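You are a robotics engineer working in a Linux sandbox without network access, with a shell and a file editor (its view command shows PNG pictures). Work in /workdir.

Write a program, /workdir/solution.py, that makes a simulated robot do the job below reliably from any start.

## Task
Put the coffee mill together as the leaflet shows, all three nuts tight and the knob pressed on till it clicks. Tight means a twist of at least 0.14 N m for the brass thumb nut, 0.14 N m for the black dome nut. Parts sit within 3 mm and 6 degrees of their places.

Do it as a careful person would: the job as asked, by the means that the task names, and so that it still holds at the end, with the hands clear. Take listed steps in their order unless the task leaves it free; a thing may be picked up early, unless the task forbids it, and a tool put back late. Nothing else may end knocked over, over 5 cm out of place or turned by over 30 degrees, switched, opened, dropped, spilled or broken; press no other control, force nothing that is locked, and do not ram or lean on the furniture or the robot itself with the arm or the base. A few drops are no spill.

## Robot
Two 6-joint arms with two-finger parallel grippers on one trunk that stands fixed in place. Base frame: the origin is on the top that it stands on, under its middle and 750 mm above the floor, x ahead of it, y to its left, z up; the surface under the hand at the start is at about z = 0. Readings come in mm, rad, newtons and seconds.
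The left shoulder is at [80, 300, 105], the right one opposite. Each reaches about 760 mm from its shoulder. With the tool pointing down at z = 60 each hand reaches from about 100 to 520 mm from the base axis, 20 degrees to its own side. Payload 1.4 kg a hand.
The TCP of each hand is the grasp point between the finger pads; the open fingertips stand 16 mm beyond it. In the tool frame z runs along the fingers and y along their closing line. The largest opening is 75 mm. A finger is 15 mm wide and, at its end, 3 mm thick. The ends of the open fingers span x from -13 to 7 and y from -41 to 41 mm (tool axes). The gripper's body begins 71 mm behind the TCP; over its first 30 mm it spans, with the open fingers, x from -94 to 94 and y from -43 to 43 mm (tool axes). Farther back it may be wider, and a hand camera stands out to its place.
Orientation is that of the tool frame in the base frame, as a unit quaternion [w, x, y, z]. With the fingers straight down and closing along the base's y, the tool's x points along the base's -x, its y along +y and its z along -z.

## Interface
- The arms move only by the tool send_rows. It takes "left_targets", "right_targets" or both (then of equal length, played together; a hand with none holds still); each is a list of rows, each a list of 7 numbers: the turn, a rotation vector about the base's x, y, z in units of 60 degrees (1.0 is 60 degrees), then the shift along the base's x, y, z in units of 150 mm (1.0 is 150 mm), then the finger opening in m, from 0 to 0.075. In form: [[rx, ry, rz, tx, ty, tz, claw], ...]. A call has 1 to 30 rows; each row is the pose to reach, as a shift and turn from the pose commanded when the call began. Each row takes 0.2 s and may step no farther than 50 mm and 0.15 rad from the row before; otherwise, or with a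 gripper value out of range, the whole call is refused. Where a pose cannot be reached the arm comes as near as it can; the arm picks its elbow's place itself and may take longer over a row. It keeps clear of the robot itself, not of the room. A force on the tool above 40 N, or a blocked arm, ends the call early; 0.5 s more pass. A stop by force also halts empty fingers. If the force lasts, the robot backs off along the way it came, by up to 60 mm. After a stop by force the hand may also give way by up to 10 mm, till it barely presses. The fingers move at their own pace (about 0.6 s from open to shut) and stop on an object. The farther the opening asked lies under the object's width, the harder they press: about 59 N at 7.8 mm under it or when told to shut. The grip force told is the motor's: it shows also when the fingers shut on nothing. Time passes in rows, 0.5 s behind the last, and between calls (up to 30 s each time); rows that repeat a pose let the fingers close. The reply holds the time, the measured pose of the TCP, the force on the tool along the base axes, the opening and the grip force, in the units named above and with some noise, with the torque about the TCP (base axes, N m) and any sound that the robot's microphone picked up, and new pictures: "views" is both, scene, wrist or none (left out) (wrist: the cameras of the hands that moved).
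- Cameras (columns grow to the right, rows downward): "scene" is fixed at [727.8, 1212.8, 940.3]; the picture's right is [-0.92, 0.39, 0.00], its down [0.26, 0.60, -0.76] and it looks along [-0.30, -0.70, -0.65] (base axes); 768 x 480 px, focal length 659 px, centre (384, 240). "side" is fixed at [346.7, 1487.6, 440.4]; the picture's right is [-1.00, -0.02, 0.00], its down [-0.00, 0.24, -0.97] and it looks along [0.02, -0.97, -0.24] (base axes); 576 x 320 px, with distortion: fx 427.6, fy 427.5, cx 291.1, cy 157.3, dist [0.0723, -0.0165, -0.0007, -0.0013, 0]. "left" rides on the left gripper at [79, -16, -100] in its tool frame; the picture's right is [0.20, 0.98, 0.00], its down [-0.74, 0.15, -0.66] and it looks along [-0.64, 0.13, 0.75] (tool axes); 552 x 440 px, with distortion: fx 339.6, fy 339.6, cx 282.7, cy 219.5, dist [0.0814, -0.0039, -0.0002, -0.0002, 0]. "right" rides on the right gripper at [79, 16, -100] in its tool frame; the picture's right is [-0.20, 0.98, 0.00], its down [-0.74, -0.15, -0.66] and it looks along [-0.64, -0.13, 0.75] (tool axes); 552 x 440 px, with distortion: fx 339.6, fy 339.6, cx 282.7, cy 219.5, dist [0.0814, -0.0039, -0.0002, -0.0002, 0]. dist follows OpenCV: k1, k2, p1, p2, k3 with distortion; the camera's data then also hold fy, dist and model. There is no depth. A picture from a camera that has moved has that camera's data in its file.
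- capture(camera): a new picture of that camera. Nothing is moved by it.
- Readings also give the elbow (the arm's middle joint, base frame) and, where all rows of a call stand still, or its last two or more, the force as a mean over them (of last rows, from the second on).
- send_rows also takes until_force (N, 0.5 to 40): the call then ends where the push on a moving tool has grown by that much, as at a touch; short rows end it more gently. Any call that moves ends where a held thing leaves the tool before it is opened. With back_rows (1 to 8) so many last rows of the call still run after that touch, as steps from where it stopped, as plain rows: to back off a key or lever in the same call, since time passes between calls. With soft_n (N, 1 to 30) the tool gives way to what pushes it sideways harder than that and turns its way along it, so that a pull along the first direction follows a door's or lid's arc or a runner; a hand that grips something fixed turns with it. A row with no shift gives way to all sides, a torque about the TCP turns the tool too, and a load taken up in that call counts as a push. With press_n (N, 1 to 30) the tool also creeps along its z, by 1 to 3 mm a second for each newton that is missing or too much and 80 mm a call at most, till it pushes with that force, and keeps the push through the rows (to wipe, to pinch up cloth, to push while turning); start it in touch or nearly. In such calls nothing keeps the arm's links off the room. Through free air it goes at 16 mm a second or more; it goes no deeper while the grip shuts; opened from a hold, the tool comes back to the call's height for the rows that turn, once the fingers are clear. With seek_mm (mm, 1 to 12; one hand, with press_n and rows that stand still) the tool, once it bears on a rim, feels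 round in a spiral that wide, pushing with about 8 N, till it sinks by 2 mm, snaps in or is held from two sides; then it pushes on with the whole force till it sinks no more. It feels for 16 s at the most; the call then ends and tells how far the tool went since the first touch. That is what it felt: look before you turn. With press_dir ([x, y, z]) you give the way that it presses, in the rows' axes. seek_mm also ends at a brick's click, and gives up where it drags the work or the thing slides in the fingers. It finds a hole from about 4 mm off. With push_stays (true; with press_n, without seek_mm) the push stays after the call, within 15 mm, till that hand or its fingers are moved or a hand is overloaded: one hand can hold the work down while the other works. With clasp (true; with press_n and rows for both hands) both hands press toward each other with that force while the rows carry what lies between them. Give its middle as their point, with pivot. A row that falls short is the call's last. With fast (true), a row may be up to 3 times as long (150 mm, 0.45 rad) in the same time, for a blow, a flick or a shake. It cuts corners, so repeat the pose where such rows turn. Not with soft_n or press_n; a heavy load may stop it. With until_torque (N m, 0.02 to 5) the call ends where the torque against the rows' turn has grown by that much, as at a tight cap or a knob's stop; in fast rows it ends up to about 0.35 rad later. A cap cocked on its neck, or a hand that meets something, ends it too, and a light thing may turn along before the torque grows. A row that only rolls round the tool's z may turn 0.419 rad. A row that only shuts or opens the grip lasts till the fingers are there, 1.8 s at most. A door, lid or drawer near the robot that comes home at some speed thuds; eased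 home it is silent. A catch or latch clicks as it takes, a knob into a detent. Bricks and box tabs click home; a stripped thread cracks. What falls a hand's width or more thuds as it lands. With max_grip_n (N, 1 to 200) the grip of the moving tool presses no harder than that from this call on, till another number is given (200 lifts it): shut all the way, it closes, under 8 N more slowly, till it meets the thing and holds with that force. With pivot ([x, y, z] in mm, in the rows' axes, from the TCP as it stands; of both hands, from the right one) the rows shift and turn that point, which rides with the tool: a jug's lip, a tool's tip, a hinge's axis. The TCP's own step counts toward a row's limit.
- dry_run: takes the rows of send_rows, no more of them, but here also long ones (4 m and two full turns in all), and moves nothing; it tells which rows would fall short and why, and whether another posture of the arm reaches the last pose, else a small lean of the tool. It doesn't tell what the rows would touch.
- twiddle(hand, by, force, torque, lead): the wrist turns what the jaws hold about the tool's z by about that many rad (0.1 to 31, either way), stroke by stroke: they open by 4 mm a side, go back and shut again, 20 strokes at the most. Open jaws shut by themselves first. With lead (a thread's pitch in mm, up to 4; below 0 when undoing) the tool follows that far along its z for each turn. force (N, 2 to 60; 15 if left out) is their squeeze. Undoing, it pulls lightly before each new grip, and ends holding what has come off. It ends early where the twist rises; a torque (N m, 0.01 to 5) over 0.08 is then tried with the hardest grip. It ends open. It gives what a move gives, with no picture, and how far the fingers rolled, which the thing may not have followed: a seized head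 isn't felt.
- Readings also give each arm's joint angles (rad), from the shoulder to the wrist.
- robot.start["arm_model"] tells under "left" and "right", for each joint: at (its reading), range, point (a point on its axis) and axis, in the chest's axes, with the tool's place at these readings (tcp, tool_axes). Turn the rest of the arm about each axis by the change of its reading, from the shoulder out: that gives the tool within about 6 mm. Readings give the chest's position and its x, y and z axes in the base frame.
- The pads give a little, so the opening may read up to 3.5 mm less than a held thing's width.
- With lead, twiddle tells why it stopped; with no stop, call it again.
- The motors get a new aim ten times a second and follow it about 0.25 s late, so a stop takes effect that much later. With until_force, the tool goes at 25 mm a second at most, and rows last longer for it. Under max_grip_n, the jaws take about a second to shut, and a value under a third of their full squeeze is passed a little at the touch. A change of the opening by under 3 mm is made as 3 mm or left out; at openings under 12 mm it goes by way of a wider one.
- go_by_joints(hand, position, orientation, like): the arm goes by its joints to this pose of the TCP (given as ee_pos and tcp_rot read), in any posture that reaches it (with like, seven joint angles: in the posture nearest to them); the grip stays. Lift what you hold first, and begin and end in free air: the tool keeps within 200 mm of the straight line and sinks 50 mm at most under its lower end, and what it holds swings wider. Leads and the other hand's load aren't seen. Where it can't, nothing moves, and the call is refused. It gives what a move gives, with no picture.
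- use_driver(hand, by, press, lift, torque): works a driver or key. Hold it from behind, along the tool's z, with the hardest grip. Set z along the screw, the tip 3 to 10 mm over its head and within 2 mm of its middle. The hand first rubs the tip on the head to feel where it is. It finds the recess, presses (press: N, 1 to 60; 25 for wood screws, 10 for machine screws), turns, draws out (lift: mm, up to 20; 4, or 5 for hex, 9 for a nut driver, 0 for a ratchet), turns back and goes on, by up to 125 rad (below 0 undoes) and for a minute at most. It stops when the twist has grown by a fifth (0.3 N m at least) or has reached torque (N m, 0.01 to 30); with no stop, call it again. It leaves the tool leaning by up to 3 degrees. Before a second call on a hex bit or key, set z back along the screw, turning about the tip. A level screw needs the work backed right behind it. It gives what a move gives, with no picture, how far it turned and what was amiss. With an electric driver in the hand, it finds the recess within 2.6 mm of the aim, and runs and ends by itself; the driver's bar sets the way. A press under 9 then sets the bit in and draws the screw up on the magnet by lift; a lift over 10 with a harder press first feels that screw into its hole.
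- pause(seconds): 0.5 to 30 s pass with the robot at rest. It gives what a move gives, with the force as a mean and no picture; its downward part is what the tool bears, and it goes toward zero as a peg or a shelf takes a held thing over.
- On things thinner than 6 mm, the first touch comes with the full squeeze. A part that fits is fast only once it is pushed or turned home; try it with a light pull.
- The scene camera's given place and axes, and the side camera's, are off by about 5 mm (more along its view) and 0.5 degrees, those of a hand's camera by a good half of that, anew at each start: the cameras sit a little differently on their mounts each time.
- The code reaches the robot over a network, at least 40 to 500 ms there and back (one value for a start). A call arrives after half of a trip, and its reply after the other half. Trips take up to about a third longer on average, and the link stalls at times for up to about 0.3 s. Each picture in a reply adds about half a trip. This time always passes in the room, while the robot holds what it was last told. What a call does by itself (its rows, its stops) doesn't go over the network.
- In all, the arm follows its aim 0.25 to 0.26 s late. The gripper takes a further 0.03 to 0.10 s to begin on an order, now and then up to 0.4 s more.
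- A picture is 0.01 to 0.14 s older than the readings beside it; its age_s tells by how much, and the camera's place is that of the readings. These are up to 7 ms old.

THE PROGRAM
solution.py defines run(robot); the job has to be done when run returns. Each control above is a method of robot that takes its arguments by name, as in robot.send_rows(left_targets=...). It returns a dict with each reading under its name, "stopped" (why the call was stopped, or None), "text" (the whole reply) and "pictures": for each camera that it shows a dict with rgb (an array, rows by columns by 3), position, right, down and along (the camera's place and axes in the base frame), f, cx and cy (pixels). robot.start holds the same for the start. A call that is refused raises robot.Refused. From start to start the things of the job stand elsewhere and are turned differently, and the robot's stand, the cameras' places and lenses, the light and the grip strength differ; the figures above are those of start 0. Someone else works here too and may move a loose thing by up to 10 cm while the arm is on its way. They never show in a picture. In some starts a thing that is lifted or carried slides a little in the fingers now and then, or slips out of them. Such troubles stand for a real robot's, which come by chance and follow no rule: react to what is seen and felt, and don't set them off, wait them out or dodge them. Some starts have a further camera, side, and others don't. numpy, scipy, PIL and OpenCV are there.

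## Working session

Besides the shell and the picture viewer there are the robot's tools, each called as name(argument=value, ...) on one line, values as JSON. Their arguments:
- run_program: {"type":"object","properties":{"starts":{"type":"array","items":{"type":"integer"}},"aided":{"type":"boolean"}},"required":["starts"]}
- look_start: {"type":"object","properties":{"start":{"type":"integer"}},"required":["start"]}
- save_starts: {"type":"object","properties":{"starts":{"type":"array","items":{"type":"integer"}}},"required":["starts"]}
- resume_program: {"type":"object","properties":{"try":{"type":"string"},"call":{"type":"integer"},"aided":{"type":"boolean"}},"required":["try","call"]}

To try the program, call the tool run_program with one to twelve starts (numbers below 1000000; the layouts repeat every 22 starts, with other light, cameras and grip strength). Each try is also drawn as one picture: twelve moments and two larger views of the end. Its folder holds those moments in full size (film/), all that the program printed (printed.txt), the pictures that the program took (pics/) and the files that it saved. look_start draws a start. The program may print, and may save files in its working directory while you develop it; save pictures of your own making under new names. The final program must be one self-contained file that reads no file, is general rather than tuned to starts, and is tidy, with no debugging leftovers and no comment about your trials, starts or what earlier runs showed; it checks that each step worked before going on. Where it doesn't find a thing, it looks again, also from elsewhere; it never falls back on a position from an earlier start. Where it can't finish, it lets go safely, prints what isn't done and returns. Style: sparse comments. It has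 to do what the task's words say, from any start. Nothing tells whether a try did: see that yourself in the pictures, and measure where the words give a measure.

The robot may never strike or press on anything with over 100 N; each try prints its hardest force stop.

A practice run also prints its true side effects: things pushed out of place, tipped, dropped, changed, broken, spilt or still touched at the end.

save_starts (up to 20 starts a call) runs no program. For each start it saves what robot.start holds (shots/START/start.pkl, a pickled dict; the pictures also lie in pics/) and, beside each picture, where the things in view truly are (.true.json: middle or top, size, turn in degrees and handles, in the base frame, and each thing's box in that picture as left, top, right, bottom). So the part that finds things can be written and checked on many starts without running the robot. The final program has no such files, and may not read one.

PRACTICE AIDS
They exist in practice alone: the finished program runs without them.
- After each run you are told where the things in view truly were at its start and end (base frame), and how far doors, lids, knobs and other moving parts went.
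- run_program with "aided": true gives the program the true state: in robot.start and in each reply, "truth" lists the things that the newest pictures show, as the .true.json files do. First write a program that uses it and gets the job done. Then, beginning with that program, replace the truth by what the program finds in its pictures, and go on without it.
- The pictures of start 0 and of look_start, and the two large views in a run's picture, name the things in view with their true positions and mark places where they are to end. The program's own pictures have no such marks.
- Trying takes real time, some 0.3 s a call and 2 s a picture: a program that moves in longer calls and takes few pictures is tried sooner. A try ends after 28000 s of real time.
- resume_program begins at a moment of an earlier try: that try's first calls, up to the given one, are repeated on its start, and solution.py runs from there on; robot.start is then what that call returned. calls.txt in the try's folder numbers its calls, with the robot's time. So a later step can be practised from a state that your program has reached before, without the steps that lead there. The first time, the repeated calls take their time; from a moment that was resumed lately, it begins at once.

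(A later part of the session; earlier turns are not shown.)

```bash
cd /workdir && cat src/78_finder.py; sed -n 262,300p src/75_planning.py
```

```text
# ---------------------------------------------------------------- looking for what is lost

SURE = 0.45
ON_BLOCK = spread((0.4, 0.4, 0.1), (0.5, 0.5, 3))
CLAMPED = spread(0.6, (1, 1, 5))
ASIDE = (1.1, -0.5), (-0.4, 0.8), (2.1, -1.6)
LOOKOUT = vec(0, -0.45, 1.62, 1.48, 0, 0)


class Finder:
    """Finds things in pictures of the whole table and makes sure of each from close by."""

    def __init__(self, world):
        self.world, self.tried, self.views, eye = world, [], [], world.scene.T
        self.centre = eye[:3, 3] - eye[:3, 2] * eye[2, 3] / eye[2, 2]

    def lost(self):
        return [t for t in self.world.things.values() if not t.known]

    def survey(self):
        self.find_lost()
        self.square(self.world["body"])
        self.face(self.world["body"])

    def find_lost(self):
        world, self.tried, self.views = self.world, [], []
        scenes, again = itertools.tee(self.scenes())
        if not world["easel"].known:
            self.find_easel(again)
        for thing in self.lost():
            seats = [SEATS[thing.name]] * (8 if thing.done else 2) if thing.name in SEATS else []
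            seats += [STAND] * (thing.name == "spindle")
            if thing.hint is not None and not thing.known and not any(self.in_seat(thing, seat) for seat in seats):
                self.inspect(thing, vec(*thing.hint[:2], thing.solid.middle[2]), 150, sides=3)
        for n, view in enumerate(itertools.chain(scenes, self.close_ups()) if self.lost() else ()):
            self.follow_up(view, n)
            if not self.lost():
                return
        if self.lost():
            raise Stuck("not found: " + ", ".join(t.name for t in self.lost()))

    def scenes(self):
        """The scene camera's pictures, with the arms swung aside in several ways."""
        world = self.world
        for swings in ASIDE:
            for arm, swing in zip(world.arms, swings):
                world.travel(arm, RAISED + (swing, 0, 0, 0, 0, 0), False)
            yield View(world, Picture(world.robot.capture(camera="scene")["pictures"]["scene"]))

    def lookouts(self):
        """Pictures all round from a hand that stays drawn in and aloft."""
        world, arm = self.world, self.world.left
        for swing in (-0.4, -0.8, 0, 0.4, -1.2, 0.8):
            world.travel(arm, LOOKOUT + (swing, 0, 0, 0, 0, 0))
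            yield View(world, world.snap(arm), arm)

    def close_ups(self):
        """The close pictures taken so far, then the table patch by patch."""
        world = self.world
        yield from self.views[:]
        patches = np.array([(x, y, 0) for x in range(-3, 4) for y in range(-3, 4)]) * 190 + self.centre
        near = next((t.hint for t in self.lost() if t.hint is not None), self.centre)
        for patch in sorted(patches[world.beyond_table(patches) < 170], key=lambda p: norm(p - near)):
            arm = self.approach(patch, -UP, 340, world.things.values())
            if arm:
                yield View(world, world.snap(arm), arm)

    def find_easel(self, scenes):
        """Find the leaflet, which stands high, before the hands reach out anywhere."""
        easel, found = self.world["easel"], []
        for view in itertools.chain(scenes, self.lookouts()):
            found += [(fit.worth, fit, view) for fit in view.boards(easel, self.centre, 560, 8)[:1]]
            if found and found[-1][0] > 0.8:
                break
        worth, fit, view = max(found, key=lambda f: f[0], default=(0, None, None))
        if worth < 0.4:
            raise Stuck("not found: the leaflet")
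        self.note(easel, fit, view.source())

    def follow_up(self, view, n):
        """Inspect the places where a picture seems to show lost things; the later it is, the less sure they may be."""
        world = self.world
        for thing in self.lost():
            if thing.known or thing.name == "spindle" and not world["block"].known:
                continue
            centre = world["body"].middle if world["body"].known else self.centre
            fits = view.sightings(thing, centre, 450 if thing.name == "body" else 680, 6)
            for fit in fits:
                fit.worth -= max(norm(fit.spot - centre) - 450, 0) / 1000
            for fit in sorted((f for f in fits if self.plausible(thing, f.spot)), key=lambda f: -f.worth)[:3]:
                if fit.worth > max(0.3 - 0.06 * n, 0.15) and not thing.known:
                    self.inspect(thing, fit.spot, 70, 2 * (fit.worth > SURE))
            if thing.known and not view.arm:
                world.measure(view.pic, view.source, thing)

    def vacant(self, thing, spot, others=None):
        return all(t.solid.distance(apply(inv(t.T), [spot]))[0] > 6 for t in others or self.world.things.values()
                   if t.known and not t.on(thing))

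    def plausible(self, thing, spot):
        """Whether a thing can lie at a spot: one that has been seen before is not far from the others."""
        return self.vacant(thing, spot) and (thing.hint is None or self.world.beyond_table(spot) < 170)

    def approach(self, point, wish, far, skip=()):
        """Bring a hand's camera before a point. Gives the arm, or None."""
        world = self.world
        for arm in sorted(world.arms, key=lambda a: norm(point - a.base[:3, 3]) - 250 * (a is world.left)):
            if norm(point - arm.base[:3, 3]) < 950:
                world.park(world.other(arm))
                q = world.vantage(arm, point, wish, far, skip)
                if q is not None:
                    world.travel(arm, q)
                    return arm
        return None

    def inspect(self, thing, spot, reach, again=0, sides=1):
        """Look at a place from close by and from several sides; more often while something like the thing shows."""
        if sum(other is thing and norm(spot - place) < 30 for other, place in self.tried) > again:
            return
        self.tried.append((thing, spot))
        start, slant = self.world.rng.uniform(0, 2 * PI), 0.4 if thing.hint is None else 0.9
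        skip = [t for t in self.world.things.values() if t.on(thing) or not self.vacant(thing, spot, [t])]
        for n in range(3 + sides):
            arm = self.approach(spot, rz(start + 2.4 * n) @ (slant, 0, -1), 150 + reach / 2 + thing.solid.radius, skip)
            fit = arm and self.recognise(arm, thing, spot, reach, SURE - 0.03 * min(n, 3))
            if fit and fit.worth > 0.18 + 0.05 * n:
                spot, reach = fit.spot, 70
            elif arm:
                sides -= 1
            if thing.known or not sides:
                return

    def recognise(self, arm, thing, spot, reach, sure):
        """Note the lost things that fit near a spot better than any like them. Gives the sought one's best fit."""
        world = self.world
        pic = world.snap(arm)
        for other in world.near(spot) + [world["easel"]]:
            world.measure(pic, arm.camera, other, arm)
        view, kinds = View(world, pic, arm), {}
        self.views += [view] * (len(self.views) < 12)
        for other in sorted(world.things.values(), key=lambda t: (t is not thing, t.known)):
            searched = other.hint is not None or other.name not in ("spindle", "easel")
            if other is thing or searched and not other.done and 0.45 < other.solid.radius / thing.solid.radius < 2.2:
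                kinds.setdefault(other.kind, other)
        fits, taken, rest = [(fit, t) for t in kinds.values() for fit in view.closely(t, spot, reach)], [], []
        for fit, other in sorted(fits, key=lambda f: -f[0].worth - 0.002 * f[1].solid.radius):
            if any(norm(fit.spot - p) < r for p, r in taken) or not self.plausible(other, fit.spot):
                continue
            if fit.worth > sure:
                taken.append((fit.spot, other.solid.radius))
                if not other.known:
                    self.note(other, fit, arm.camera())
                    if other.name == "block" and not world["spindle"].known:
                        self.mount_spindle(pic, arm)
            elif other is thing:
                rest.append(fit)
        return best_of(rest)

    def note(self, thing, fit, camera):
        if thing.name == "body" and thing.hint is not None:
            thing.lay(flat(*fit.place[:2, 3], yaw_of(thing.T) + wrap(yaw_of(fit.place) - yaw_of(thing.T), PI / 2)), 10)
        else:
            thing.lay(fit.place, 40)
            self.world.belief.update(camera.inverse() @ thing.tool(), fit.T, *fit.blunted())
        if thing.hint is None:
            self.world.mark_table()

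    def mount_spindle(self, pic, arm):
        spindle, block = self.world["spindle"], self.world["block"]
        spindle.put(pose(STAND.place), ON_BLOCK, block, ON_BLOCK)
        if not self.world.measure(pic, arm.camera, spindle, arm, need=0.45):
            spindle.lose(block.middle)

    def square(self, body):
        """Give the body a quarter turn in the belief if its studs and notches show better that way."""
        world, marks = self.world, []
        arm = self.approach(apply(body.T, PLATE * UP), -UP, 240, [body])
        pic = arm and world.snap(arm)
        fit = arm and world.sight(pic, arm, body)
        if not fit:
            body.lose(body.middle)
            body.hint = None
            raise Stuck("the body cannot be made out")
        for T in (fit.T, fit.T @ flat(0, 0, PI / 2)):
            line = Outline(pic, body.solid, T, world.screens(arm.camera().T, arm, body), 1500)
            inner = (line.P[:, 2] > POCKET) & (np.abs(line.P[:, :2]).max(1) < 58)
            marks.append(line.weight[inner] @ (line.equations(T, 1.5)[2][inner] - 0.35))
        if marks[1] > marks[0]:
            self.turn(body, PI / 2)

    def turn(self, body, angle):
        self.world.belief.assign(body.node, body.node.value() @ flat(0, 0, angle))
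        self.world.belief.loosen(body.node, ON_TABLE)

    def face(self, body):
        """Turn the body round in the belief if the wall with the dark opening proves to be the other one."""
        vote = 0.0
        for aside, side in itertools.product((0, 0.5, -0.5), (-1, 1)):
            out = rz(aside) @ body.T[:3, 1] * side
            arm = abs(vote) < 0.17 and self.approach(apply(body.T, (0, 75 * side, 35)), -out - 0.9 * UP, 230)
            vote += side * self.opening(arm, body, side) if arm else 0
        if not vote:
            raise Stuck("the body's front cannot be made out")
        if vote > 0:
            self.turn(body, PI)

    def opening(self, arm, body, side):
        """Above zero if a wall is darker between the jambs that the opening would have, else below."""
        world, pic = self.world, self.world.snap(arm)
        fit, camera = world.sight(pic, arm, body), arm.camera().T
        facing = fit and unit(inv(fit.T)[:3, 3] - (0, 65 * side, 35))[1] * side
        if not fit or facing < 0.32:
            return 0.0
        C = apply(fit.T, [(s * (x - inward), 65 * side, z) for inward in (0, 10.5) for s in (1, -1) for x in (50, 53)
                          for z in range(16, 49, 4)])
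        seen = pic.within(pic.project(C)) & ~blocked(apply(camera, C), camera[:3, 3], world.trunk())
        for solid, T, grow in world.screens(camera, arm, body):
            seen &= ~solid.hides(apply(inv(T), C), inv(T)[:3, 3], grow + 1)
        jamb, inner = pic.sample(pic.tone, pic.project(C)).mean(1).reshape(2, -1)
        darker = (jamb - inner)[seen.reshape(2, -1).all(0)]
        if len(darker) < 6:
            return 0.0
        return (np.clip(np.median(darker), 0, 0.35) - 0.1) * min(1, len(darker) / 16) * min(1, facing / 0.5)

    def in_seat(self, thing, seat):
        """Look for a part in a seat and on the way into it."""
        world, parent = self.world, self.world[seat.parent]
        if not parent.known or not parent.done and seat is not STAND:
            return False
        spot = apply(parent.T @ pose(seat.place), thing.solid.middle * (thing.name != "crank"))
        if norm((thing.hint - spot)[:2]) > 40 + thing.solid.radius:
            return False
        out = parent.T[:3, 1] if seat.level else rz(world.rng.uniform(0, 2 * PI))[:, 0]
        mill = [t for t in world.things.values() if t.on(parent.root) or t.on(thing)]
        arm = self.approach(spot, 0.6 * out - UP, 160 + 1.5 * thing.solid.radius, mill)
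        if not arm:
            return False
        pic, found, crank = world.snap(arm), [], thing.name == "crank"
        world.sight(pic, arm, parent.root)
        U, A, clamped = arm.camera().inverse() @ parent.tool(), adjoint(seat.frame), crank and world["dome"].fast
        loose = CLAMPED if clamped else A @ spread((1.5, 1.5, 6), (3, 3, 6)) @ A.T
        screens = world.screens(arm.camera().T, arm, thing)
        heights = [0] if clamped else np.arange(0, seat.gates[0], 11)
        for height, turn in itertools.product(heights, TURNS if crank else [0]):
            V = U @ (pose(seat.place) @ seat.frame @ flat(0, 0, turn, height) @ inv(seat.frame))
            fit = locate(pic, thing.solid, V.T, world.belief.spread(V) + loose, screens, world.rng)
            if fit and fit.part > 0.3 + 0.2 * crank and fit.score > (SEEN + 0.1) * thing.solid.crisp:
                found.append((fit.score - 0.004 * fit.surprise, inv(U.T) @ fit.T))
        if found:
            T = max(found, key=lambda f: f[0])[1]
            if clamped:
                thing.put(pose(seat.place, rz(yaw_of(T))), spread(0.4, (1, 1, 2)), parent, CLAMPED)
            else:
                thing.put(T, SNUG, parent, LOOSE.get(thing.name, SNUG))
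        return bool(found)


                    some = np.array(goals[:400])
                    then = np.minimum(then, 3 + self.ease(arm, thing, np.stack([some, lifted(some, RISE)], 1)).min(0))
                grips = np.argsort(then)[:min(150 if stands else 400, np.isfinite(then).sum())]
                if len(grips) and len(ways):
                    promise = np.minimum(promise, (self.ease(arm, thing, ways, grips=grips) + then[grips]).min(1))
            cost = cost[gap > 12] + np.minimum(promise, 15) + 0.3 * world.rng.random(len(ways))
            cost[np.abs(ways[:, 0] - thing.T)[:, :3].reshape(-1, 12) @ np.tile((20, 20, 20, 1), 3) < 60] += 15
            best = np.argsort(cost)[:1200]
            goals, extra = goals + list(ways[best, 0]), extra + list(cost[best])
        return self.relay(thing, np.array(goals), np.array(extra)) if goals else None

    def relay(self, thing, goals, extra):
        """The cheapest move to one of the goals; where it leaves the thing lying, best so that there is a way on."""
        first, was = None, (thing.parent, thing.node.T)
        ways, up = np.stack([goals, lifted(goals, RISE)], 1), goals[:, 2, 2] > 0.9
        for _ in range(12):
            move = self.choose(thing, goals, ways, extra)
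            first = first or move
            if not move or move.goal[2, 2] > 0.9:
                return move or first
            thing.parent, thing.node.T = None, move.goal
            onward = self.to_seat(thing) or up.any() and self.choose(thing, goals[up], ways[up], extra[up])
            thing.parent, thing.node.T = was
            if onward:
                return move
            extra = extra + 5 * (np.linalg.norm((goals - move.goal)[:, :3, 2:] * (150, 1), axis=(1, 2)) < 80)
        return first

    def loose(self):
        return [t for t in self.world.things.values() if t.known and t.name in SEATS and not t.parent]

    def can_take(self, thing, skip):
        return any(arm.allowed(path[::-1], self.holds[thing.kind][grip].opening) for arm in self.world.arms
                   for grip, (_, path) in self.takes(arm, thing, skip, 12).items())

    def to_clear(self, thing, possible):
        """A move that takes away a neighbour without which something is possible."""
        near = [t for t in self.loose() if t is not thing and norm(t.middle - thing.middle) < 320]
        near.sort(key=lambda t: norm(t.middle - thing.middle))
```

View /workdir/view/a.png

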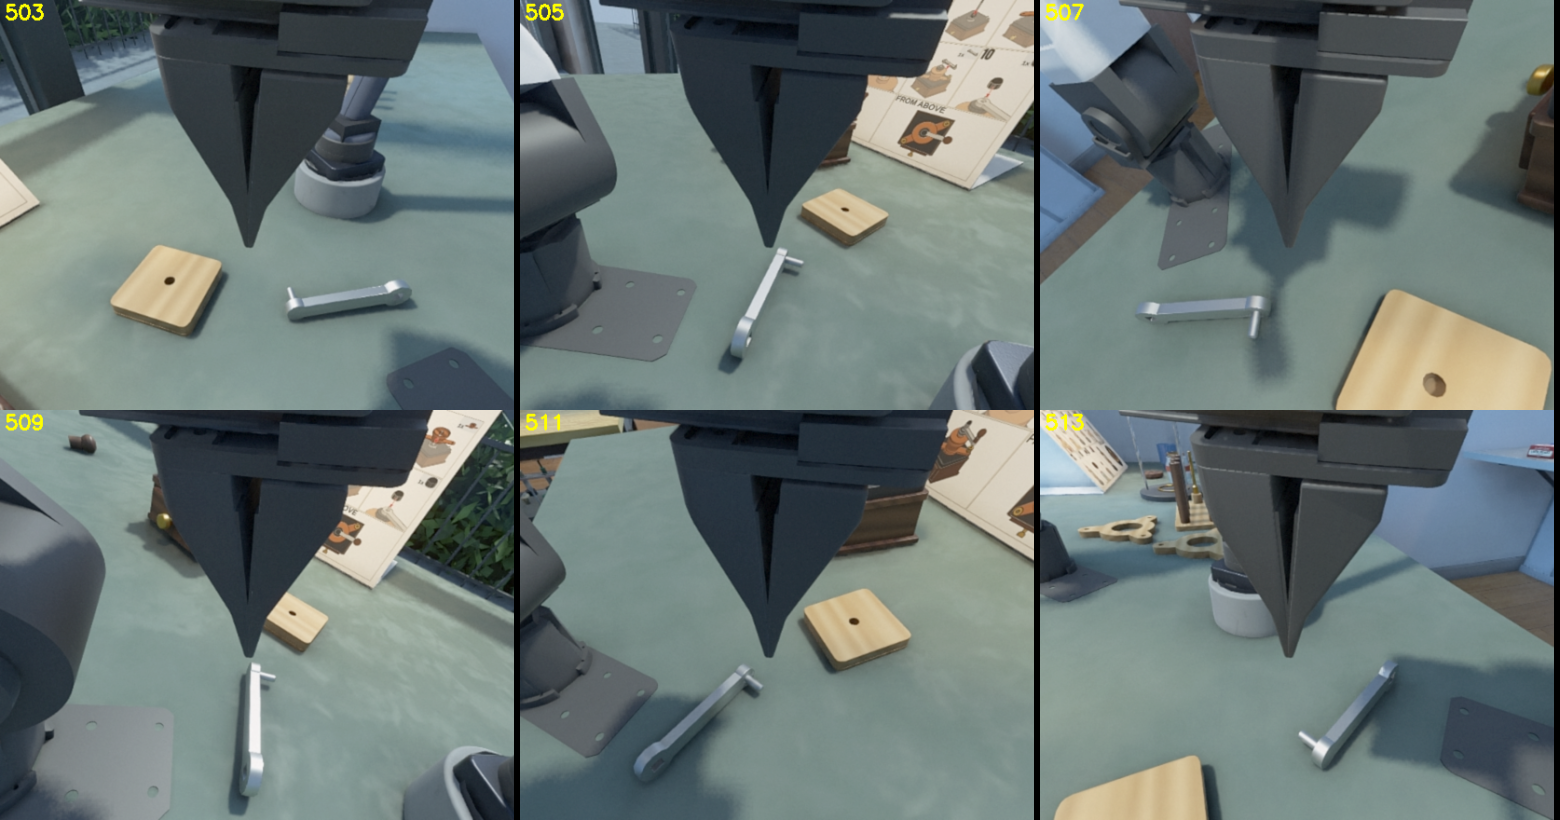

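```bash
cd /workdir && cat src/60_world.py
```

```text
# ---------------------------------------------------------------- the table and what is on it

SEEN = 0.56
ON_TABLE = spread((3, 3, 0.1), (0.1, 0.1, 3))
SKIN = finger_skin()
POLE, HEAD = (vec(0, 0, 90), vec(-160, 0, 545)), vec(-110, 0, 640)
GAZES = [rx(0.29) @ ry(aside) for aside in (0, 0.22, -0.22, 0.42, -0.42)]
MIDWAY = vec(0, -0.18, 1.5, 1.33, 0, 0)
AVERTED = vec(0, 0.05, 0.8, 1.4, 0, 0)


class Thing:
    """A part, or the easel. Its pose counts from its parent: an arm, another thing or the table (None)."""

    def __init__(self, belief, name, solid):
        self.belief, self.name, self.kind, self.solid = belief, name, name.split()[0], solid
        self.node, self.parent, self.known, self.done = belief.add(ON_TABLE), None, False, False
        self.slack, self.hint, self.fast = ON_TABLE, None, False
        self.height = solid.hi[2] + 14 * (name == "spindle")
        self.skin = solid.P[np.unique(np.round(solid.P / 6), axis=0, return_index=True)[1]]

    def tool(self):
        return self.node.value() if self.parent is None else self.parent.tool() @ self.node.value()

    @property
    def T(self):
        return self.node.T if self.parent is None else self.parent.T @ self.node.T

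    @property
    def middle(self):
        return apply(self.T, self.solid.middle)

    @property
    def top(self):
        return apply(self.T, self.solid.hull)[:, 2].max()

    def hang(self, parent, slack):
        U = self.tool()
        self.belief.assign(self.node, U if parent is None else parent.tool().inverse() @ U)
        self.parent, self.slack = parent, slack

    def put(self, T, cov, parent=None, slack=ON_TABLE):
        self.belief.reset(self.node, T, cov)
        self.parent, self.slack, self.known = parent, slack, True

    def lay(self, T, mm):
        """Note that it lies on the table about as T has it."""
        T = self.solid.resting(*apply(T, self.solid.middle)[:2], self.solid.level(T))
        self.put(T, self.solid.sliding(T, mm, 4), None, self.solid.sliding(T, 3, 4))
        self.done = False

    def lose(self, near):
        self.hang(None, ON_TABLE)
        self.known, self.hint = False, near

    @property
    def root(self):
        return self.parent.root if isinstance(self.parent, Thing) else self

    def on(self, other):
        return self is other or isinstance(self.parent, Thing) and self.parent.on(other)


def balls(arm, q, width):
    """Middles and radii of balls that cover an arm; the hand's come first, and their number."""
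    frames = arm.frames(q, True)
    y, half = -17.0 * arm.side, max(32.0, width / 2 + 8)
    hand = [(a, b, -79, 19) for a in (-78, -55, -32, -10) for b in np.linspace(-half, half, 5)]
    hand += [(87, y, -107, 21), (50, y, -112, 10), (15, y, -118, 10), (-44, 0, -118, 32), (-44, 0, -160, 32)]
    fingers = [np.c_[(SKIN + (0, width / 2, 0)) * (1, s, 1), np.zeros(len(SKIN))] for s in (1, -1)]
    hand = np.vstack(fingers + [hand])
    shoulder, elbow, wrist = (frames[k][:3, 3] for k in (1, 2, 3))
    P = np.vstack([apply(frames[6] @ arm.wander.T, hand[:, :3]), apply(frames[4], [(45, 0, 0), (70, 0, 0), (0, 0, 38)]),
                   np.linspace(wrist, elbow, 6), np.linspace(elbow, shoulder, 6)[1:4]])
    return P, np.r_[hand[:, 3], 33, 33, 33, 38, [42] * 8], len(hand) + 2


def outer_balls(arm, q, width):
    P, r, _ = balls(arm, q, width)
    some = (r > 0) | (np.arange(len(r)) % 5 == 0)
    shoulder, column = [*arm.frames(q)[1][:3, 3], 46], [*arm.base[:2, 3], 45, 42]
    return np.vstack([np.c_[P[some], np.maximum(r[some], 5)], shoulder, column])


def self_room(arm, q, P, r):
    """The least gap between some balls and the arm's own foot, column and upper arm."""
    post, (shoulder, elbow) = arm.base[:3, 3], (T[:3, 3] for T in arm.frames(q)[1:3])
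    foot = np.linalg.norm(np.maximum(np.abs(P - post * (1, 1, 0)) - (0, 77, 43), 0), axis=1)
    column, upper_arm = segment_distance(P, post * (1, 1, 0), post), segment_distance(P, shoulder, elbow)
    return (np.min([foot - 31, column - 55, upper_arm - 42], 0) - r).min()


def apart(a, b):
    return (cdist(a[:, :3], b[:, :3]) - a[:, 3:] - b[:, 3]).min()


def blocked(P, eye, shape):
    """Which of the points P are hidden from the eye by one of some balls."""
    return np.array([np.any(segment_distance(shape[:, :3], p, eye) < shape[:, 3]) for p in P])


def segment_distance(P, a, b):
    t = np.clip((P - a) @ (b - a) / ((b - a) @ (b - a)), 0, 1)
    return np.linalg.norm(P - a - t[:, None] * (b - a), axis=1)


def explore(arm, ends, free, rng):
    """Grow random trees of postures from both ends till they meet. Gives the way after the first end, or None."""
    trees = [[(q, [q])] for q in ends]

    def grow(tree, goal, most):
        q, way = min(tree, key=lambda node: norm((node[0] - goal) * LEVER))
        new = q + (goal - q) * min(1.0, most / (norm((goal - q) * LEVER) + 1e-6))
        if arm.leeway(new) > min(0.02, arm.leeway(q)) and free(q, new):
            tree.append((new, way + [new]))
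            return True
        return False

    for n in range(900):
        tree, other = trees[n % 2], trees[1 - n % 2]
        goal = RAISED + (ends[0] + (ends[1] - ends[0]) * rng.random()) * (1, 0, 0, 0, 0, 1)
        goal = (goal if n % 6 < 4 else ends[n % 2]) + rng.normal(size=6) * 130 / LEVER
        if grow(tree, goal, rng.uniform(30, 130)) and grow(other, tree[-1][0], np.inf):
            way = trees[0][-1][1] + trees[1][-1][1][-2::-1]
            for k in range(len(way) - 2, 0, -1):
                if norm((way[k + 1] - way[k - 1]) * LEVER) < 260 and free(way[k - 1], way[k + 1]):
                    del way[k]
            return way[1:]
    return None


class World:
    def __init__(self, robot):
        self.robot, self.belief, self.solids = robot, Belief(), kit()
        self.left, self.right = self.arms = [Arm(robot, name, self.belief) for name in ("left", "right")]
        names = ["easel", "body", "drawer", "hopper", "lid", "block", "spindle", "crank", "ring", "wheel", "knob",
                 "dome", "nut 1", "nut 2"]
        self.things = {name: Thing(self.belief, name, self.solids[name.split()[0]]) for name in names}
        self.scene = self.belief.add(spread((4, 4, 8), 0.5), Picture(robot.start["pictures"]["scene"]).given)
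        self.mast = Thing(self.belief, "mast", self.solids["mast"])
        self.mast.put(np.eye(4), spread((5, 5, 1.5), 0.3), None, spread(3, 0.3))
        self.fingers = [Solid([finger(s)], 2) for s in (1, -1)]
        self.slide = Solid([box(*SLIDE)], 8, 4)
        self.jaws = Solid([finger(1, OPEN), finger(-1, OPEN)], 1)
        self.jaws.keep_edges(self.jaws.P[:, 2] > np.where(self.jaws.P[:, 0] > 0, -48, -40))
        self.rng, self.table = np.random.default_rng(1), None

    def __getitem__(self, name):
        return self.things[name]

    def other(self, arm):
        return self.right if arm is self.left else self.left

    # ------------------------------------------------------------ room to move

    def obstacles(self, arm=None, skip=()):
        """Solids and their poses; a fitted crank that has swung out of sight may be anywhere on its circle."""
        things = [t for t in self.things.values() if t not in skip and (arm is None or t.parent is not arm)]
        return [(t.solid, t.T) if t.known else (self.solids["sweep"], t.T) for t in things
                if t.known or t.done and t.name == "crank"]

    def floor(self):
        """The height up to which things may stand that haven't been found."""
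        lost = [t for t in self.things.values() if not t.known and t.name != "easel"]
        riders = [t.top for t in self.things.values() if t.known and any(t.on(other) for other in lost)]
        return max([t.height for t in lost] + riders, default=0.0)

    def rooms(self, arm, path, width, load=None, obstacles=None, floor=None, alone=False):
        """For each posture, the least gap between the arm, with a load (thing, pose in the tool), and all else."""
        points, own, post = [], [], arm.base[:3, 3]
        for q in path:
            P, r, hand = balls(arm, q, width)
            if load:
                extra = apply(arm.place(q) @ load[1], load[0].skin)
                P, r, hand = np.vstack([extra, P]), np.r_[np.zeros(len(extra)), r], hand + len(extra)
            own.append(self_room(arm, q, P[:hand], r[:hand]))
            points.append(P)
        P, r = np.vstack(points), np.tile(r, len(path))
        gap = np.minimum(segment_distance(P, *POLE) - 26, np.linalg.norm(P - HEAD, axis=1) - 120)
        floor, upper_arm = self.floor() if floor is None else floor, np.hypot(*(P - post).T[:2]) < 110
        gap = np.minimum(gap, P[:, 2] - np.where(upper_arm, min(floor, 120), floor))
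        if self.table is not None:
            gap = np.minimum(gap, self.unknown(arm, P))
        other = self.other(arm)
        Q = outer_balls(other, other.rest if alone else other.q, other.width)
        near = np.all((P > Q[:, :3].min(0) - 150) & (P < Q[:, :3].max(0) + 150), 1)
        if near.any():
            gap[near] = np.minimum(gap[near], (cdist(P[near], Q[:, :3]) - Q[:, 3]).min(1) - 10)
        for solid, T in [(self.mast.solid, self.mast.T)] + (self.obstacles(arm) if obstacles is None else obstacles):
            near = np.linalg.norm(P - apply(T, solid.middle), axis=1) - r < solid.radius + 40
            if near.any():
                gap[near] = np.minimum(gap[near], solid.distance(apply(inv(T), P[near])))
        return np.minimum((gap - r).reshape(len(path), -1).min(1), own)

    def unknown(self, arm, P):
        """How far points stay from where others' things may stand, beside ours, or a wall, behind the easel."""
        beyond, (x, y, _) = self.beyond_table(P), apply(inv(self["easel"].T), P).T
        wall = np.max([125 - y - 0.2 * np.abs(x), 45 - beyond, 262 - np.hypot(*(P - arm.base[:3, 3]).T[:2])], 0)
        return np.minimum(wall, np.maximum(170 - beyond, P[:, 2] - 135))

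    def mark_table(self):
        """Take as the free table only what lies between the things that have been seen on it."""
        P = [apply(t.T, t.solid.hull)[:, :2] for t in self.things.values() if t.known]
        P += [circle(40, 8, *self.left.base[:2, 3]), circle(40)]
        self.table = ConvexHull(np.vstack(P + ([] if self.table is None else [self.table.points[self.table.vertices]])))

    def beyond_table(self, P):
        return (P[..., :2] @ self.table.equations[:, :2].T + self.table.equations[:, 2]).max(-1)

    def room(self, *arguments, **options):
        return self.rooms(*arguments, **options).min()

    def carried(self, arm):
        return arm.held and (arm.held, arm.held.node.T)

    def route(self, arm, goal, roam=False):
        """Joint values to pass on the way to a goal; where the way is long, above all that is loose."""
        width, load, obstacles = max(arm.width, arm.opening), self.carried(arm), self.obstacles(arm)
        tops = [t.top for t in self.things.values() if t.known and not (t.done or t is arm.held or t.name == "easel")]
        height = np.clip(max(tops, default=0) + 16, 60, 135) if load else 135
        ends = np.array([arm.q, goal])
        have = self.rooms(arm, ends, width, load, obstacles) - 1.5

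        def free(a, b):
            path = np.linspace(a, b, 2 + int(norm((b - a) * LEVER) / 18))
            need = np.minimum((have + slope * cdist(path * LEVER, ends * LEVER)).min(1), most)
            return np.all(self.rooms(arm, path, width, load, obstacles) > need)

        def raised(q):
            low, high = (v + q * (1, 0, 0, 0, 0, 1) for v in (MIDWAY, RAISED))
            return [q + (low - q) * t for t in (0, 0.1, 0.2, 0.3, 0.45, 0.7)] + list(np.linspace(low, high, 4))

        def aloft(q):
            T = arm.place(q)
            P = apply(T, [(0, 0, TIP), (87, 0, -107)])
            lowest = apply(T @ load[1], load[0].skin)[:, 2].min() if load else np.inf
            return min(P[0, 2], P[1, 2] - 21, lowest) > height

        for slope, most in ((0.08, 20), (0.03, 12), (0, 5)):
            if norm((goal - arm.q) * LEVER) < 160 and free(arm.q, goal):
                return [goal]
            options = [[v for v in raised(q) if not roam and aloft(v) and free(q, v)] for q in ends]
            for (_, a), (_, b) in sorted(itertools.product(*map(enumerate, options)), key=lambda p: p[0][0] + p[1][0]):
                if free(a, b):
                    return [a, b, goal]
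            way = explore(arm, ends, free, self.rng)
            if way:
                return way
        raise Stuck(f"no free way for the {arm.name} arm")

    def travel(self, arm, goal, alone=True):
        """Take the arm to joint values; the other arm first makes way unless both are at work."""
        if goal is None:
            raise Stuck(f"the {arm.name} hand cannot reach")
        if alone:
            self.park(self.other(arm))
        for attempt in range(4):
            way = self.route(arm, goal, attempt > 1)
            whole = arm.follow([b for a, b in zip([arm.q] + way, way[:-1]) if norm(b - a) > 0.01] + [goal])
            if whole or norm((goal - arm.q) * LEVER) < 25:
                return
        raise Stuck(f"the {arm.name} arm is held up")

    def park(self, arm):
        if norm((arm.q - arm.rest) * LEVER) > 30:
            self.travel(arm, arm.rest, False)

    def stand_back(self, thing=None):
        """Park both arms; one that has the thing at its foot leans away from it. Gives whether an arm moved."""
        before = [arm.q for arm in self.arms]
        for arm in self.arms if thing else ():
            away = (arm.base[:3, 3] - thing.middle)[:2]
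            q = np.clip(AVERTED + (bearing(away), 0, 0, 0, 0, 0), arm.lo + 0.1, arm.hi - 0.1)
            if norm(away) < 180 and self.room(arm, [q], OPEN, alone=True) > 25:
                arm.rest = q
        for arm in sorted(self.arms, key=lambda a: a.T[2, 3]):
            self.park(arm)
        return any(arm.q is not q for arm, q in zip(self.arms, before))

    def open(self, arm, opening):
        """Set the empty fingers, once they are clear of everything."""
        for attempt in range(3):
            if min(self.room(arm, [arm.q], width) for width in np.linspace(arm.width, opening, 4)) > 5:
                break
            if attempt < 2:
                self.rise(arm, 25)
            else:
                self.park(arm)
        arm.jaws(opening)

    def rise(self, arm, height):
        """Lift the hand straight up, or as nearly so as the arm allows."""
        ways = (UP, unit(UP - arm.T[:3, 2]), -arm.T[:3, 2])
        for within, way, share in itertools.product((2, 12), ways, (1, 0.7)):
            path = arm.straight(arm.T, shifted(arm.T, way * height * share), 9, within)
            if path:
                arm.follow(path, 10)
                return

    def attach(self, arm, thing, point):
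        """Note that the fingers have shut on a point of a thing, which centres and squares it."""
        T = inv(arm.T) @ thing.T
        at_point = inv(T) @ pose(apply(T, point))
        A = adjoint(at_point)
        thing.hang(arm, A @ spread((1.2, 0.5, 1.2), (1, 2.5, 1.2)) @ A.T)
        arm.held, arm.held_width = thing, arm.width
        self.belief.loosen(thing.node, A @ spread((0.4, 2, 0.3), (1.5, 0.5, 2)) @ A.T)
        U, axis = thing.node.value() @ at_point, T[:3, 2]
        square = pose(U.T[:3, 3] * (1, 0, 1), rot(np.cross(axis, unit(axis * (1, 0, 1)))))
        self.belief.tell(U, square, (FREE, 0.3, FREE), (1.0 if abs(axis[1]) < 0.2 else FREE, FREE, FREE))

    def spin(self, yaw):
        """Note that the spindle has been turned so that the crank points about this way."""
        node = self["spindle"].node
        node.T = node.T @ flat(0, 0, yaw - yaw_of(self["crank"].T))
        self.belief.loosen(node, spread(0.0, (0, 0, 10)))

    # ------------------------------------------------------------ looking

    def hand(self, arm):
        fingers = [(f, arm.T @ pose((0, s * arm.width / 2, 0))) for f, s in zip(self.fingers, (1, -1))]
        return fingers + [(self.slide, arm.T)]

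    def hands(self, camera, arm=None):
        """The grippers' parts as (solid, pose in the camera's axes, margin)."""
        return [(solid, inv(camera) @ T, 0.6 if a is arm else 1.5 if a.held else 12)
                for a in self.arms for solid, T in self.hand(a)]

    def trunk(self):
        """Balls for the columns that may hide something from a hand's camera."""
        columns = [(*a.base[:2, 3], z, 52) for a in self.arms for z in (0, 50, 105)]
        return np.array(columns + [(0, 0, 20, 52), (0, 0, 80, 32)])

    def screens(self, camera, arm=None, skip=None):
        """All that may hide a thing."""
        things = [t for t in (*self.things.values(), self.mast) if t.known and t is not skip]
        return self.hands(camera, arm) + [
            (t.solid, inv(camera) @ t.T, -0.3 if t.parent or skip and skip.parent else 1.0) for t in things]

    def measure(self, pic, camera, thing, arm=None, slack=None, need=SEEN):
        """Refine a thing's pose, and the camera's, on one picture. Gives the fit, or None."""
        slack = thing.slack if slack is None else slack
        U = camera().inverse() @ thing.tool()
        fit = locate(pic, thing.solid, U.T, self.belief.spread(U) + slack, self.screens(camera().T, arm, thing),
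                     self.rng)
        if fit is None or fit.score < need * thing.solid.crisp:
            return None
        info, pull = fit.blunted()
        fit.moved = surprise(self.belief.spread(U), twist(U.T, fit.T), info, pull) > 18
        if fit.moved:
            self.belief.loosen(thing.node, slack)
        self.belief.update(U, fit.T, info, pull)
        return fit

    def snap(self, arm):
        return Picture(self.robot.capture(camera=arm.name)["pictures"][arm.name])

    def sight(self, pic, arm, thing):
        """Measure a thing; where it isn't as expected, allow for a greater shift."""
        fit = self.measure(pic, arm.camera, thing, arm)
        for times in (16, 64) if thing is arm.held and thing.solid.radius > 35 else (16,):
            fit = fit or self.measure(pic, arm.camera, thing, arm, times * thing.slack, SEEN + 0.08)
        if fit and thing.name == "ring" and not thing.parent and self.orient(pic, arm, thing, fit):
            return self.measure(pic, arm.camera, thing, arm)
        return fit

    def orient(self, pic, arm, ring, fit):
        """The ring's lugs hardly show from afar. Turn it in the belief if it fits better so, and say whether."""
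        screens, cov = self.screens(arm.camera().T, arm, ring), spread(0.5, (1, 1, 8))
        starts = (fit.T @ flat(0, 0, turn) for turn in np.arange(2, 11) * PI / 12)
        best = max((Fit(pic, ring.solid, T, T, cov, screens) for T in starts), key=lambda f: f.score)
        if best.score < fit.score + 0.025:
            return False
        self.belief.assign(ring.node, ring.node.value() @ flat(0, 0, yaw_of(inv(fit.T) @ best.T)))
        self.belief.loosen(ring.node, spread(0, (0, 0, 5)))
        return True

    def look(self, arm, *things, keen=()):
        """Take a picture and refine what the hand holds, then the given things, large ones first."""
        things += (self.mast,) * any(norm(t.middle[:2]) < 130 + t.solid.radius and not t.parent for t in keen)
        pic, things = self.snap(arm), sorted({*things, *keen} - {arm.held}, key=lambda t: (-t.solid.radius, t.name))
        fits = {arm.held: self.sight(pic, arm, arm.held)} if arm.held else {}
        for t in things:
            if t.known:
                fits[t] = self.sight(pic, arm, t) if t in keen else self.measure(pic, arm.camera, t, arm)
        return fits

    def near(self, point):
        return [t for t in self.things.values() if t.known and t.name != "easel" and not (t.done and t.name == "ring")
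                and norm((t.middle - point) * (1, 1, 0.5)) < 130 + t.solid.radius]

    def watch(self, arm, part=None, keenly=False, eye=None):
        """Look at what a hand holds and at all that is joined to a part. Gives whether each of the two showed."""
        root = part and part.root
        joined = [t for t in self.things.values() if t.on(root) and not (t.name == "ring" and self["hopper"].done)]
        fits = self.look(eye or arm, *joined, keen=[part] * keenly + [arm.held] * bool(eye))
        proofs = joined if part is root or part.name == "spindle" else [part]
        return bool(fits.get(arm.held)), any(map(fits.get, proofs))

    def watch_across(self, arm, part, point):
        """The same with the other hand's camera as well, from the side. Gives whether the part showed."""
        eye, held = self.other(arm), arm.held
        own, toward = unit(point - arm.camera().T[:3, 3]), bearing(point - eye.base[:3, 3])
        skip = [t for t in self.things.values() if t is held or t.solid.distance(apply(inv(t.T), [point]))[0] < 8]
        wishes = [unit(rz(toward + turn) @ (1, 0, -0.5)) for turn in (0, 0.9, -0.9, 1.8, -1.8)]
        views = (self.vantage(eye, point, wish, 140 + held.solid.radius, skip, own) for wish in wishes)
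        try:
            self.travel(eye, next((q for q in views if q is not None), None), False)
        except Stuck:
            self.park(eye)
            return False
        self.belief.loosen(held.node, about(held.solid.middle, spread(1.5, 1.5)))
        self.watch(arm, part)
        found = self.watch(arm, part, True, eye)[1]
        self.park(eye)
        return found

    def confirm(self, arm, part):
        sought = part.root if part.name == "spindle" else part
        if not self.check(arm, sought):
            raise Stuck(f"the {sought.name} is not where it was")

    def check(self, arm, thing):
        """Whether a thing is about where it was thought to be; if not, it counts as lost."""
        if self.look(arm, *self.near(thing.middle), keen=[thing]).get(thing):
            return True
        back, toward = arm.q, unit((thing.middle - arm.base[:3, 3]) * (1, 1, 0))
        riders = [t for t in self.things.values() if t.on(thing)]
        views = [self.vantage(arm, thing.middle, rz(side) @ toward - 1.2 * UP, 130 + thing.solid.radius, riders)
                 for side in (0.7, -0.7)]
        if thing.done and all(q is None for q in views):
            return True
        for q in views:
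            if q is not None:
                self.travel(arm, q, False)
                if self.look(arm, *self.near(thing.middle), keen=[thing]).get(thing):
                    self.travel(arm, back, False)
                    return True
        if thing.parent is self["block"]:
            thing.parent.lose(thing.parent.middle)
        thing.lose(thing.middle)
        return False

    def vantage(self, arm, point, wish, far=190.0, skip=(), across=UP):
        """A posture from which the hand camera sees a point: as nearly along `wish` as it can, not along `across`."""
        n, noise = 30000, self.rng.normal
        ways = unit(unit(wish) + noise(size=(n, 3)) * self.rng.uniform(0, 0.7, (n, 1)))
        sides, times = unit(np.cross(ways, noise(size=(n, 3)))), 1 + np.abs(noise(0, 0.8, n))
        C = np.tile(np.eye(4), (n, 1, 1))
        C[:, :3] = np.stack([sides, np.cross(ways, sides), ways, point - ways * far * times[:, None]], 2)
        gaze = np.arange(n) % len(GAZES)
        T = C @ np.array([inv(arm.mount.T @ pose(R=R)) for R in GAZES])[gaze]
        cost = np.arccos(np.minimum(ways @ unit(wish), 1)) + 0.5 * times + 0.4 * T[:, 2, 2] + 0.2 * ((gaze + 1) // 2)
        cost += 0.15 * arm.strain(arm.backward(T))
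        obstacles, load, trunk = self.obstacles(arm), self.carried(arm), self.trunk()
        blinds = self.obstacles(arm, skip) + self.hand(self.other(arm))
        cramped = np.linalg.norm(np.stack([C, T])[..., :2, 3] - arm.base[:2, 3], axis=2).min(0) < 110
        cost[cramped | (ways[:, 2] > -0.35) | (ways @ across > 0.65) | (T[:, 2, 3] < self.floor() + 25)] = np.inf
        order = np.argsort(cost)[:min(4000, np.isfinite(cost).sum())]
        for solid, at in blinds:
            order = order[~solid.hides(apply(inv(at), C[order, :3, 3]), apply(inv(at), point))]
        for k in order[:250]:
            at = load and inv(T[k] @ load[1])
            if load and load[0].solid.hides(apply(at, [point]), apply(at, C[k, :3, 3]))[0]:
                continue
            q = None if blocked([point], C[k, :3, 3], trunk)[0] else arm.solve(T[k], 0.05)
            if q is not None and self.room(arm, [q], max(arm.width, arm.opening), load, obstacles) > 14:
                return q
        return None

    def wake(self, arm):
        """Correct the hand camera's place by the outline of the open fingers, and lift the hand."""
        U, pic = arm.mount.value().inverse(), Picture(self.robot.start["pictures"][arm.name])
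        fit = locate(pic, self.jaws, U.T, self.belief.spread(U) + spread(0.3, 0.1), (), self.rng)
        if fit and fit.score > 0.6:
            self.belief.update(U, fit.T, *fit.blunted())
        arm.anchor(arm.q)
        arm.follow([arm.q + (0, -0.15, -0.09, 0, 0, 0), RAISED + arm.q * (1, 0, 0, 0, 0, 0)])
```

```bash
cd /workdir && for d in runs/0{2,3,4,5}*; do f=$d/log.txt; [ -f $f ] && awk -v d=$(basename $d) '/TROUBLE.*slipped/{match($0,/the [a-z 0-9]+ slipped/); w=substr($0,RSTART+4,RLENGTH-12); k=1; how=$0; sub(/.*advance /,"",how); sub(/ (line|follow|play|send).*/,"",how)} k&&/(note|in_seat) \(/{s=$0; gsub(/array|np.float64|  +/," ",s); print d, w, "|", how, "|", substr(s,1,75); k=0}' $f; done | cut -c1-170 | tail -70; sed -n 1,146p src/10_geom.py | grep -n "^def "
```

```text
031_start267 lid | fit insert fetch take |  note ('lid', 'worth 0.82',  ([-90., 79., 7.]), 'yaw -5 tilt 0', ( ([ 1., 2
031_start270 wheel | fit insert fetch take |  note ('wheel', 'worth 0.64',  ([376., -93., 5.]), 'yaw -4 tilt 0', ( ([-6.
031_start272 hopper | fit insert fetch rearrange shift put |  note ('hopper', 'worth 0.71',  ([464., 559., 23.]), 'yaw 69 tilt 0', ( ([ 
031_start283 nut 1 | fit_nut insert lower travel |  note ('nut 1', 'worth 0.86',  ([588., 501., 7.]), 'yaw 3 tilt 0', ( ([ 0.,
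032_start303 nut 1 | fit_nut insert lower travel |  note ('nut 1', 'worth 0.64',  ([417., 528., 10.]), 'yaw 126 tilt 53', ( ([
032_start305 knob | fit_knob press |  note ('knob', 'worth 0.64',  ([ 177., -120., 13.]), 'yaw 142 tilt 80', ( (
032_start307 nut 1 | fit_nut insert fetch take |  note ('nut 1', 'worth 0.56',  ([347., 362., 11.]), 'yaw 21 tilt 90', ( ([1
038_start311 ring | fit insert fetch take |  note ('ring', 'worth 0.73',  ([206., 140., 11.]), 'yaw 28 tilt 0', None)
038_start311 nut 2 | fit_nut insert fetch take |  note ('nut 2', 'worth 0.46',  ([704., 645., 11.]), 'yaw 75 tilt 90', None)
038_start312 drawer | !! TROUBLE Stuck('the drawer slipped out of the fingers') call 657 recover put_back put travel |  note ('drawer', 'worth 0.73',  ([106., 569., 21.])
038_start317 hopper | fit insert lower pass_gate |  in_seat ('hopper',  ([-5.52, -3.22, 17.18]), -2.6926619263071276)
038_start317 nut 2 | fit_nut insert lower travel |  note ('nut 2', 'worth 0.69',  ([657., 204., 7.]), 'yaw 131 tilt 180', None
038_start320 crank | fit insert lower travel |  note ('crank', 'worth 0.76',  ([304., 451., 12.]), 'yaw -159 tilt 0', None
038_start324 nut 2 | fit_nut insert fetch take |  note ('nut 2', 'worth 0.71',  ([399., 270., 10.]), 'yaw -143 tilt 53', Non
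038_start324 lid | fit insert lower travel |  note ('lid', 'worth 0.85',  ([ 148., -150., 7.]), 'yaw -3 tilt 0', None)
041_start332 wheel | fit insert fetch take |  note ('wheel', 'worth 0.62',  ([ -8., 223., 5.]), 'yaw -2 tilt 0', None)
041_start338 drawer | fit_drawer insert lower travel |  note ('drawer', 'worth 0.85',  ([369., 245., 21.]), 'yaw 169 tilt 0', None
041_start338 crank | fit insert lower travel |  note ('crank', 'worth 0.77',  ([220., -35., 12.]), 'yaw -105 tilt 0', None
046_start332 wheel | fit insert fetch take |  note ('wheel', 'worth 0.58',  ([ -2., 222., 5.]), 'yaw 2 tilt 0', ( ([-3.,
052_start357 lid | fit insert fetch take |  note ('lid', 'worth 0.86',  ([293., -24., 7.]), 'yaw 1 tilt 0', None)
052_start357 crank | fit insert fetch take |  note ('crank', 'worth 0.38',  ([ 86., 146., 12.]), 'yaw 166 tilt 0', None)
22:def vec(*v):
26:def norm(v):
30:def unit(v):
34:def wrap(a, period=2 * PI):
38:def skew(v):
42:def rot(w):
50:def rotvec(R):
58:def rx(a):
63:def ry(a):
68:def rz(a):
73:def pose(p=(0, 0, 0), R=None):
81:def flat(x, y, yaw=0.0, z=0.0):
85:def inv(T):
89:def apply(T, P):
93:def shifted(T, d):
97:def lifted(T, height):
103:def turned(T, w, about):
108:def step(T, d):
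113:def twist(A, B):
119:def adjoint(T):
126:def yaw_of(T):
130:def bearing(v):
134:def tilt_of(T):
138:def spread(mm, deg):
142:def about(point, cov):
```

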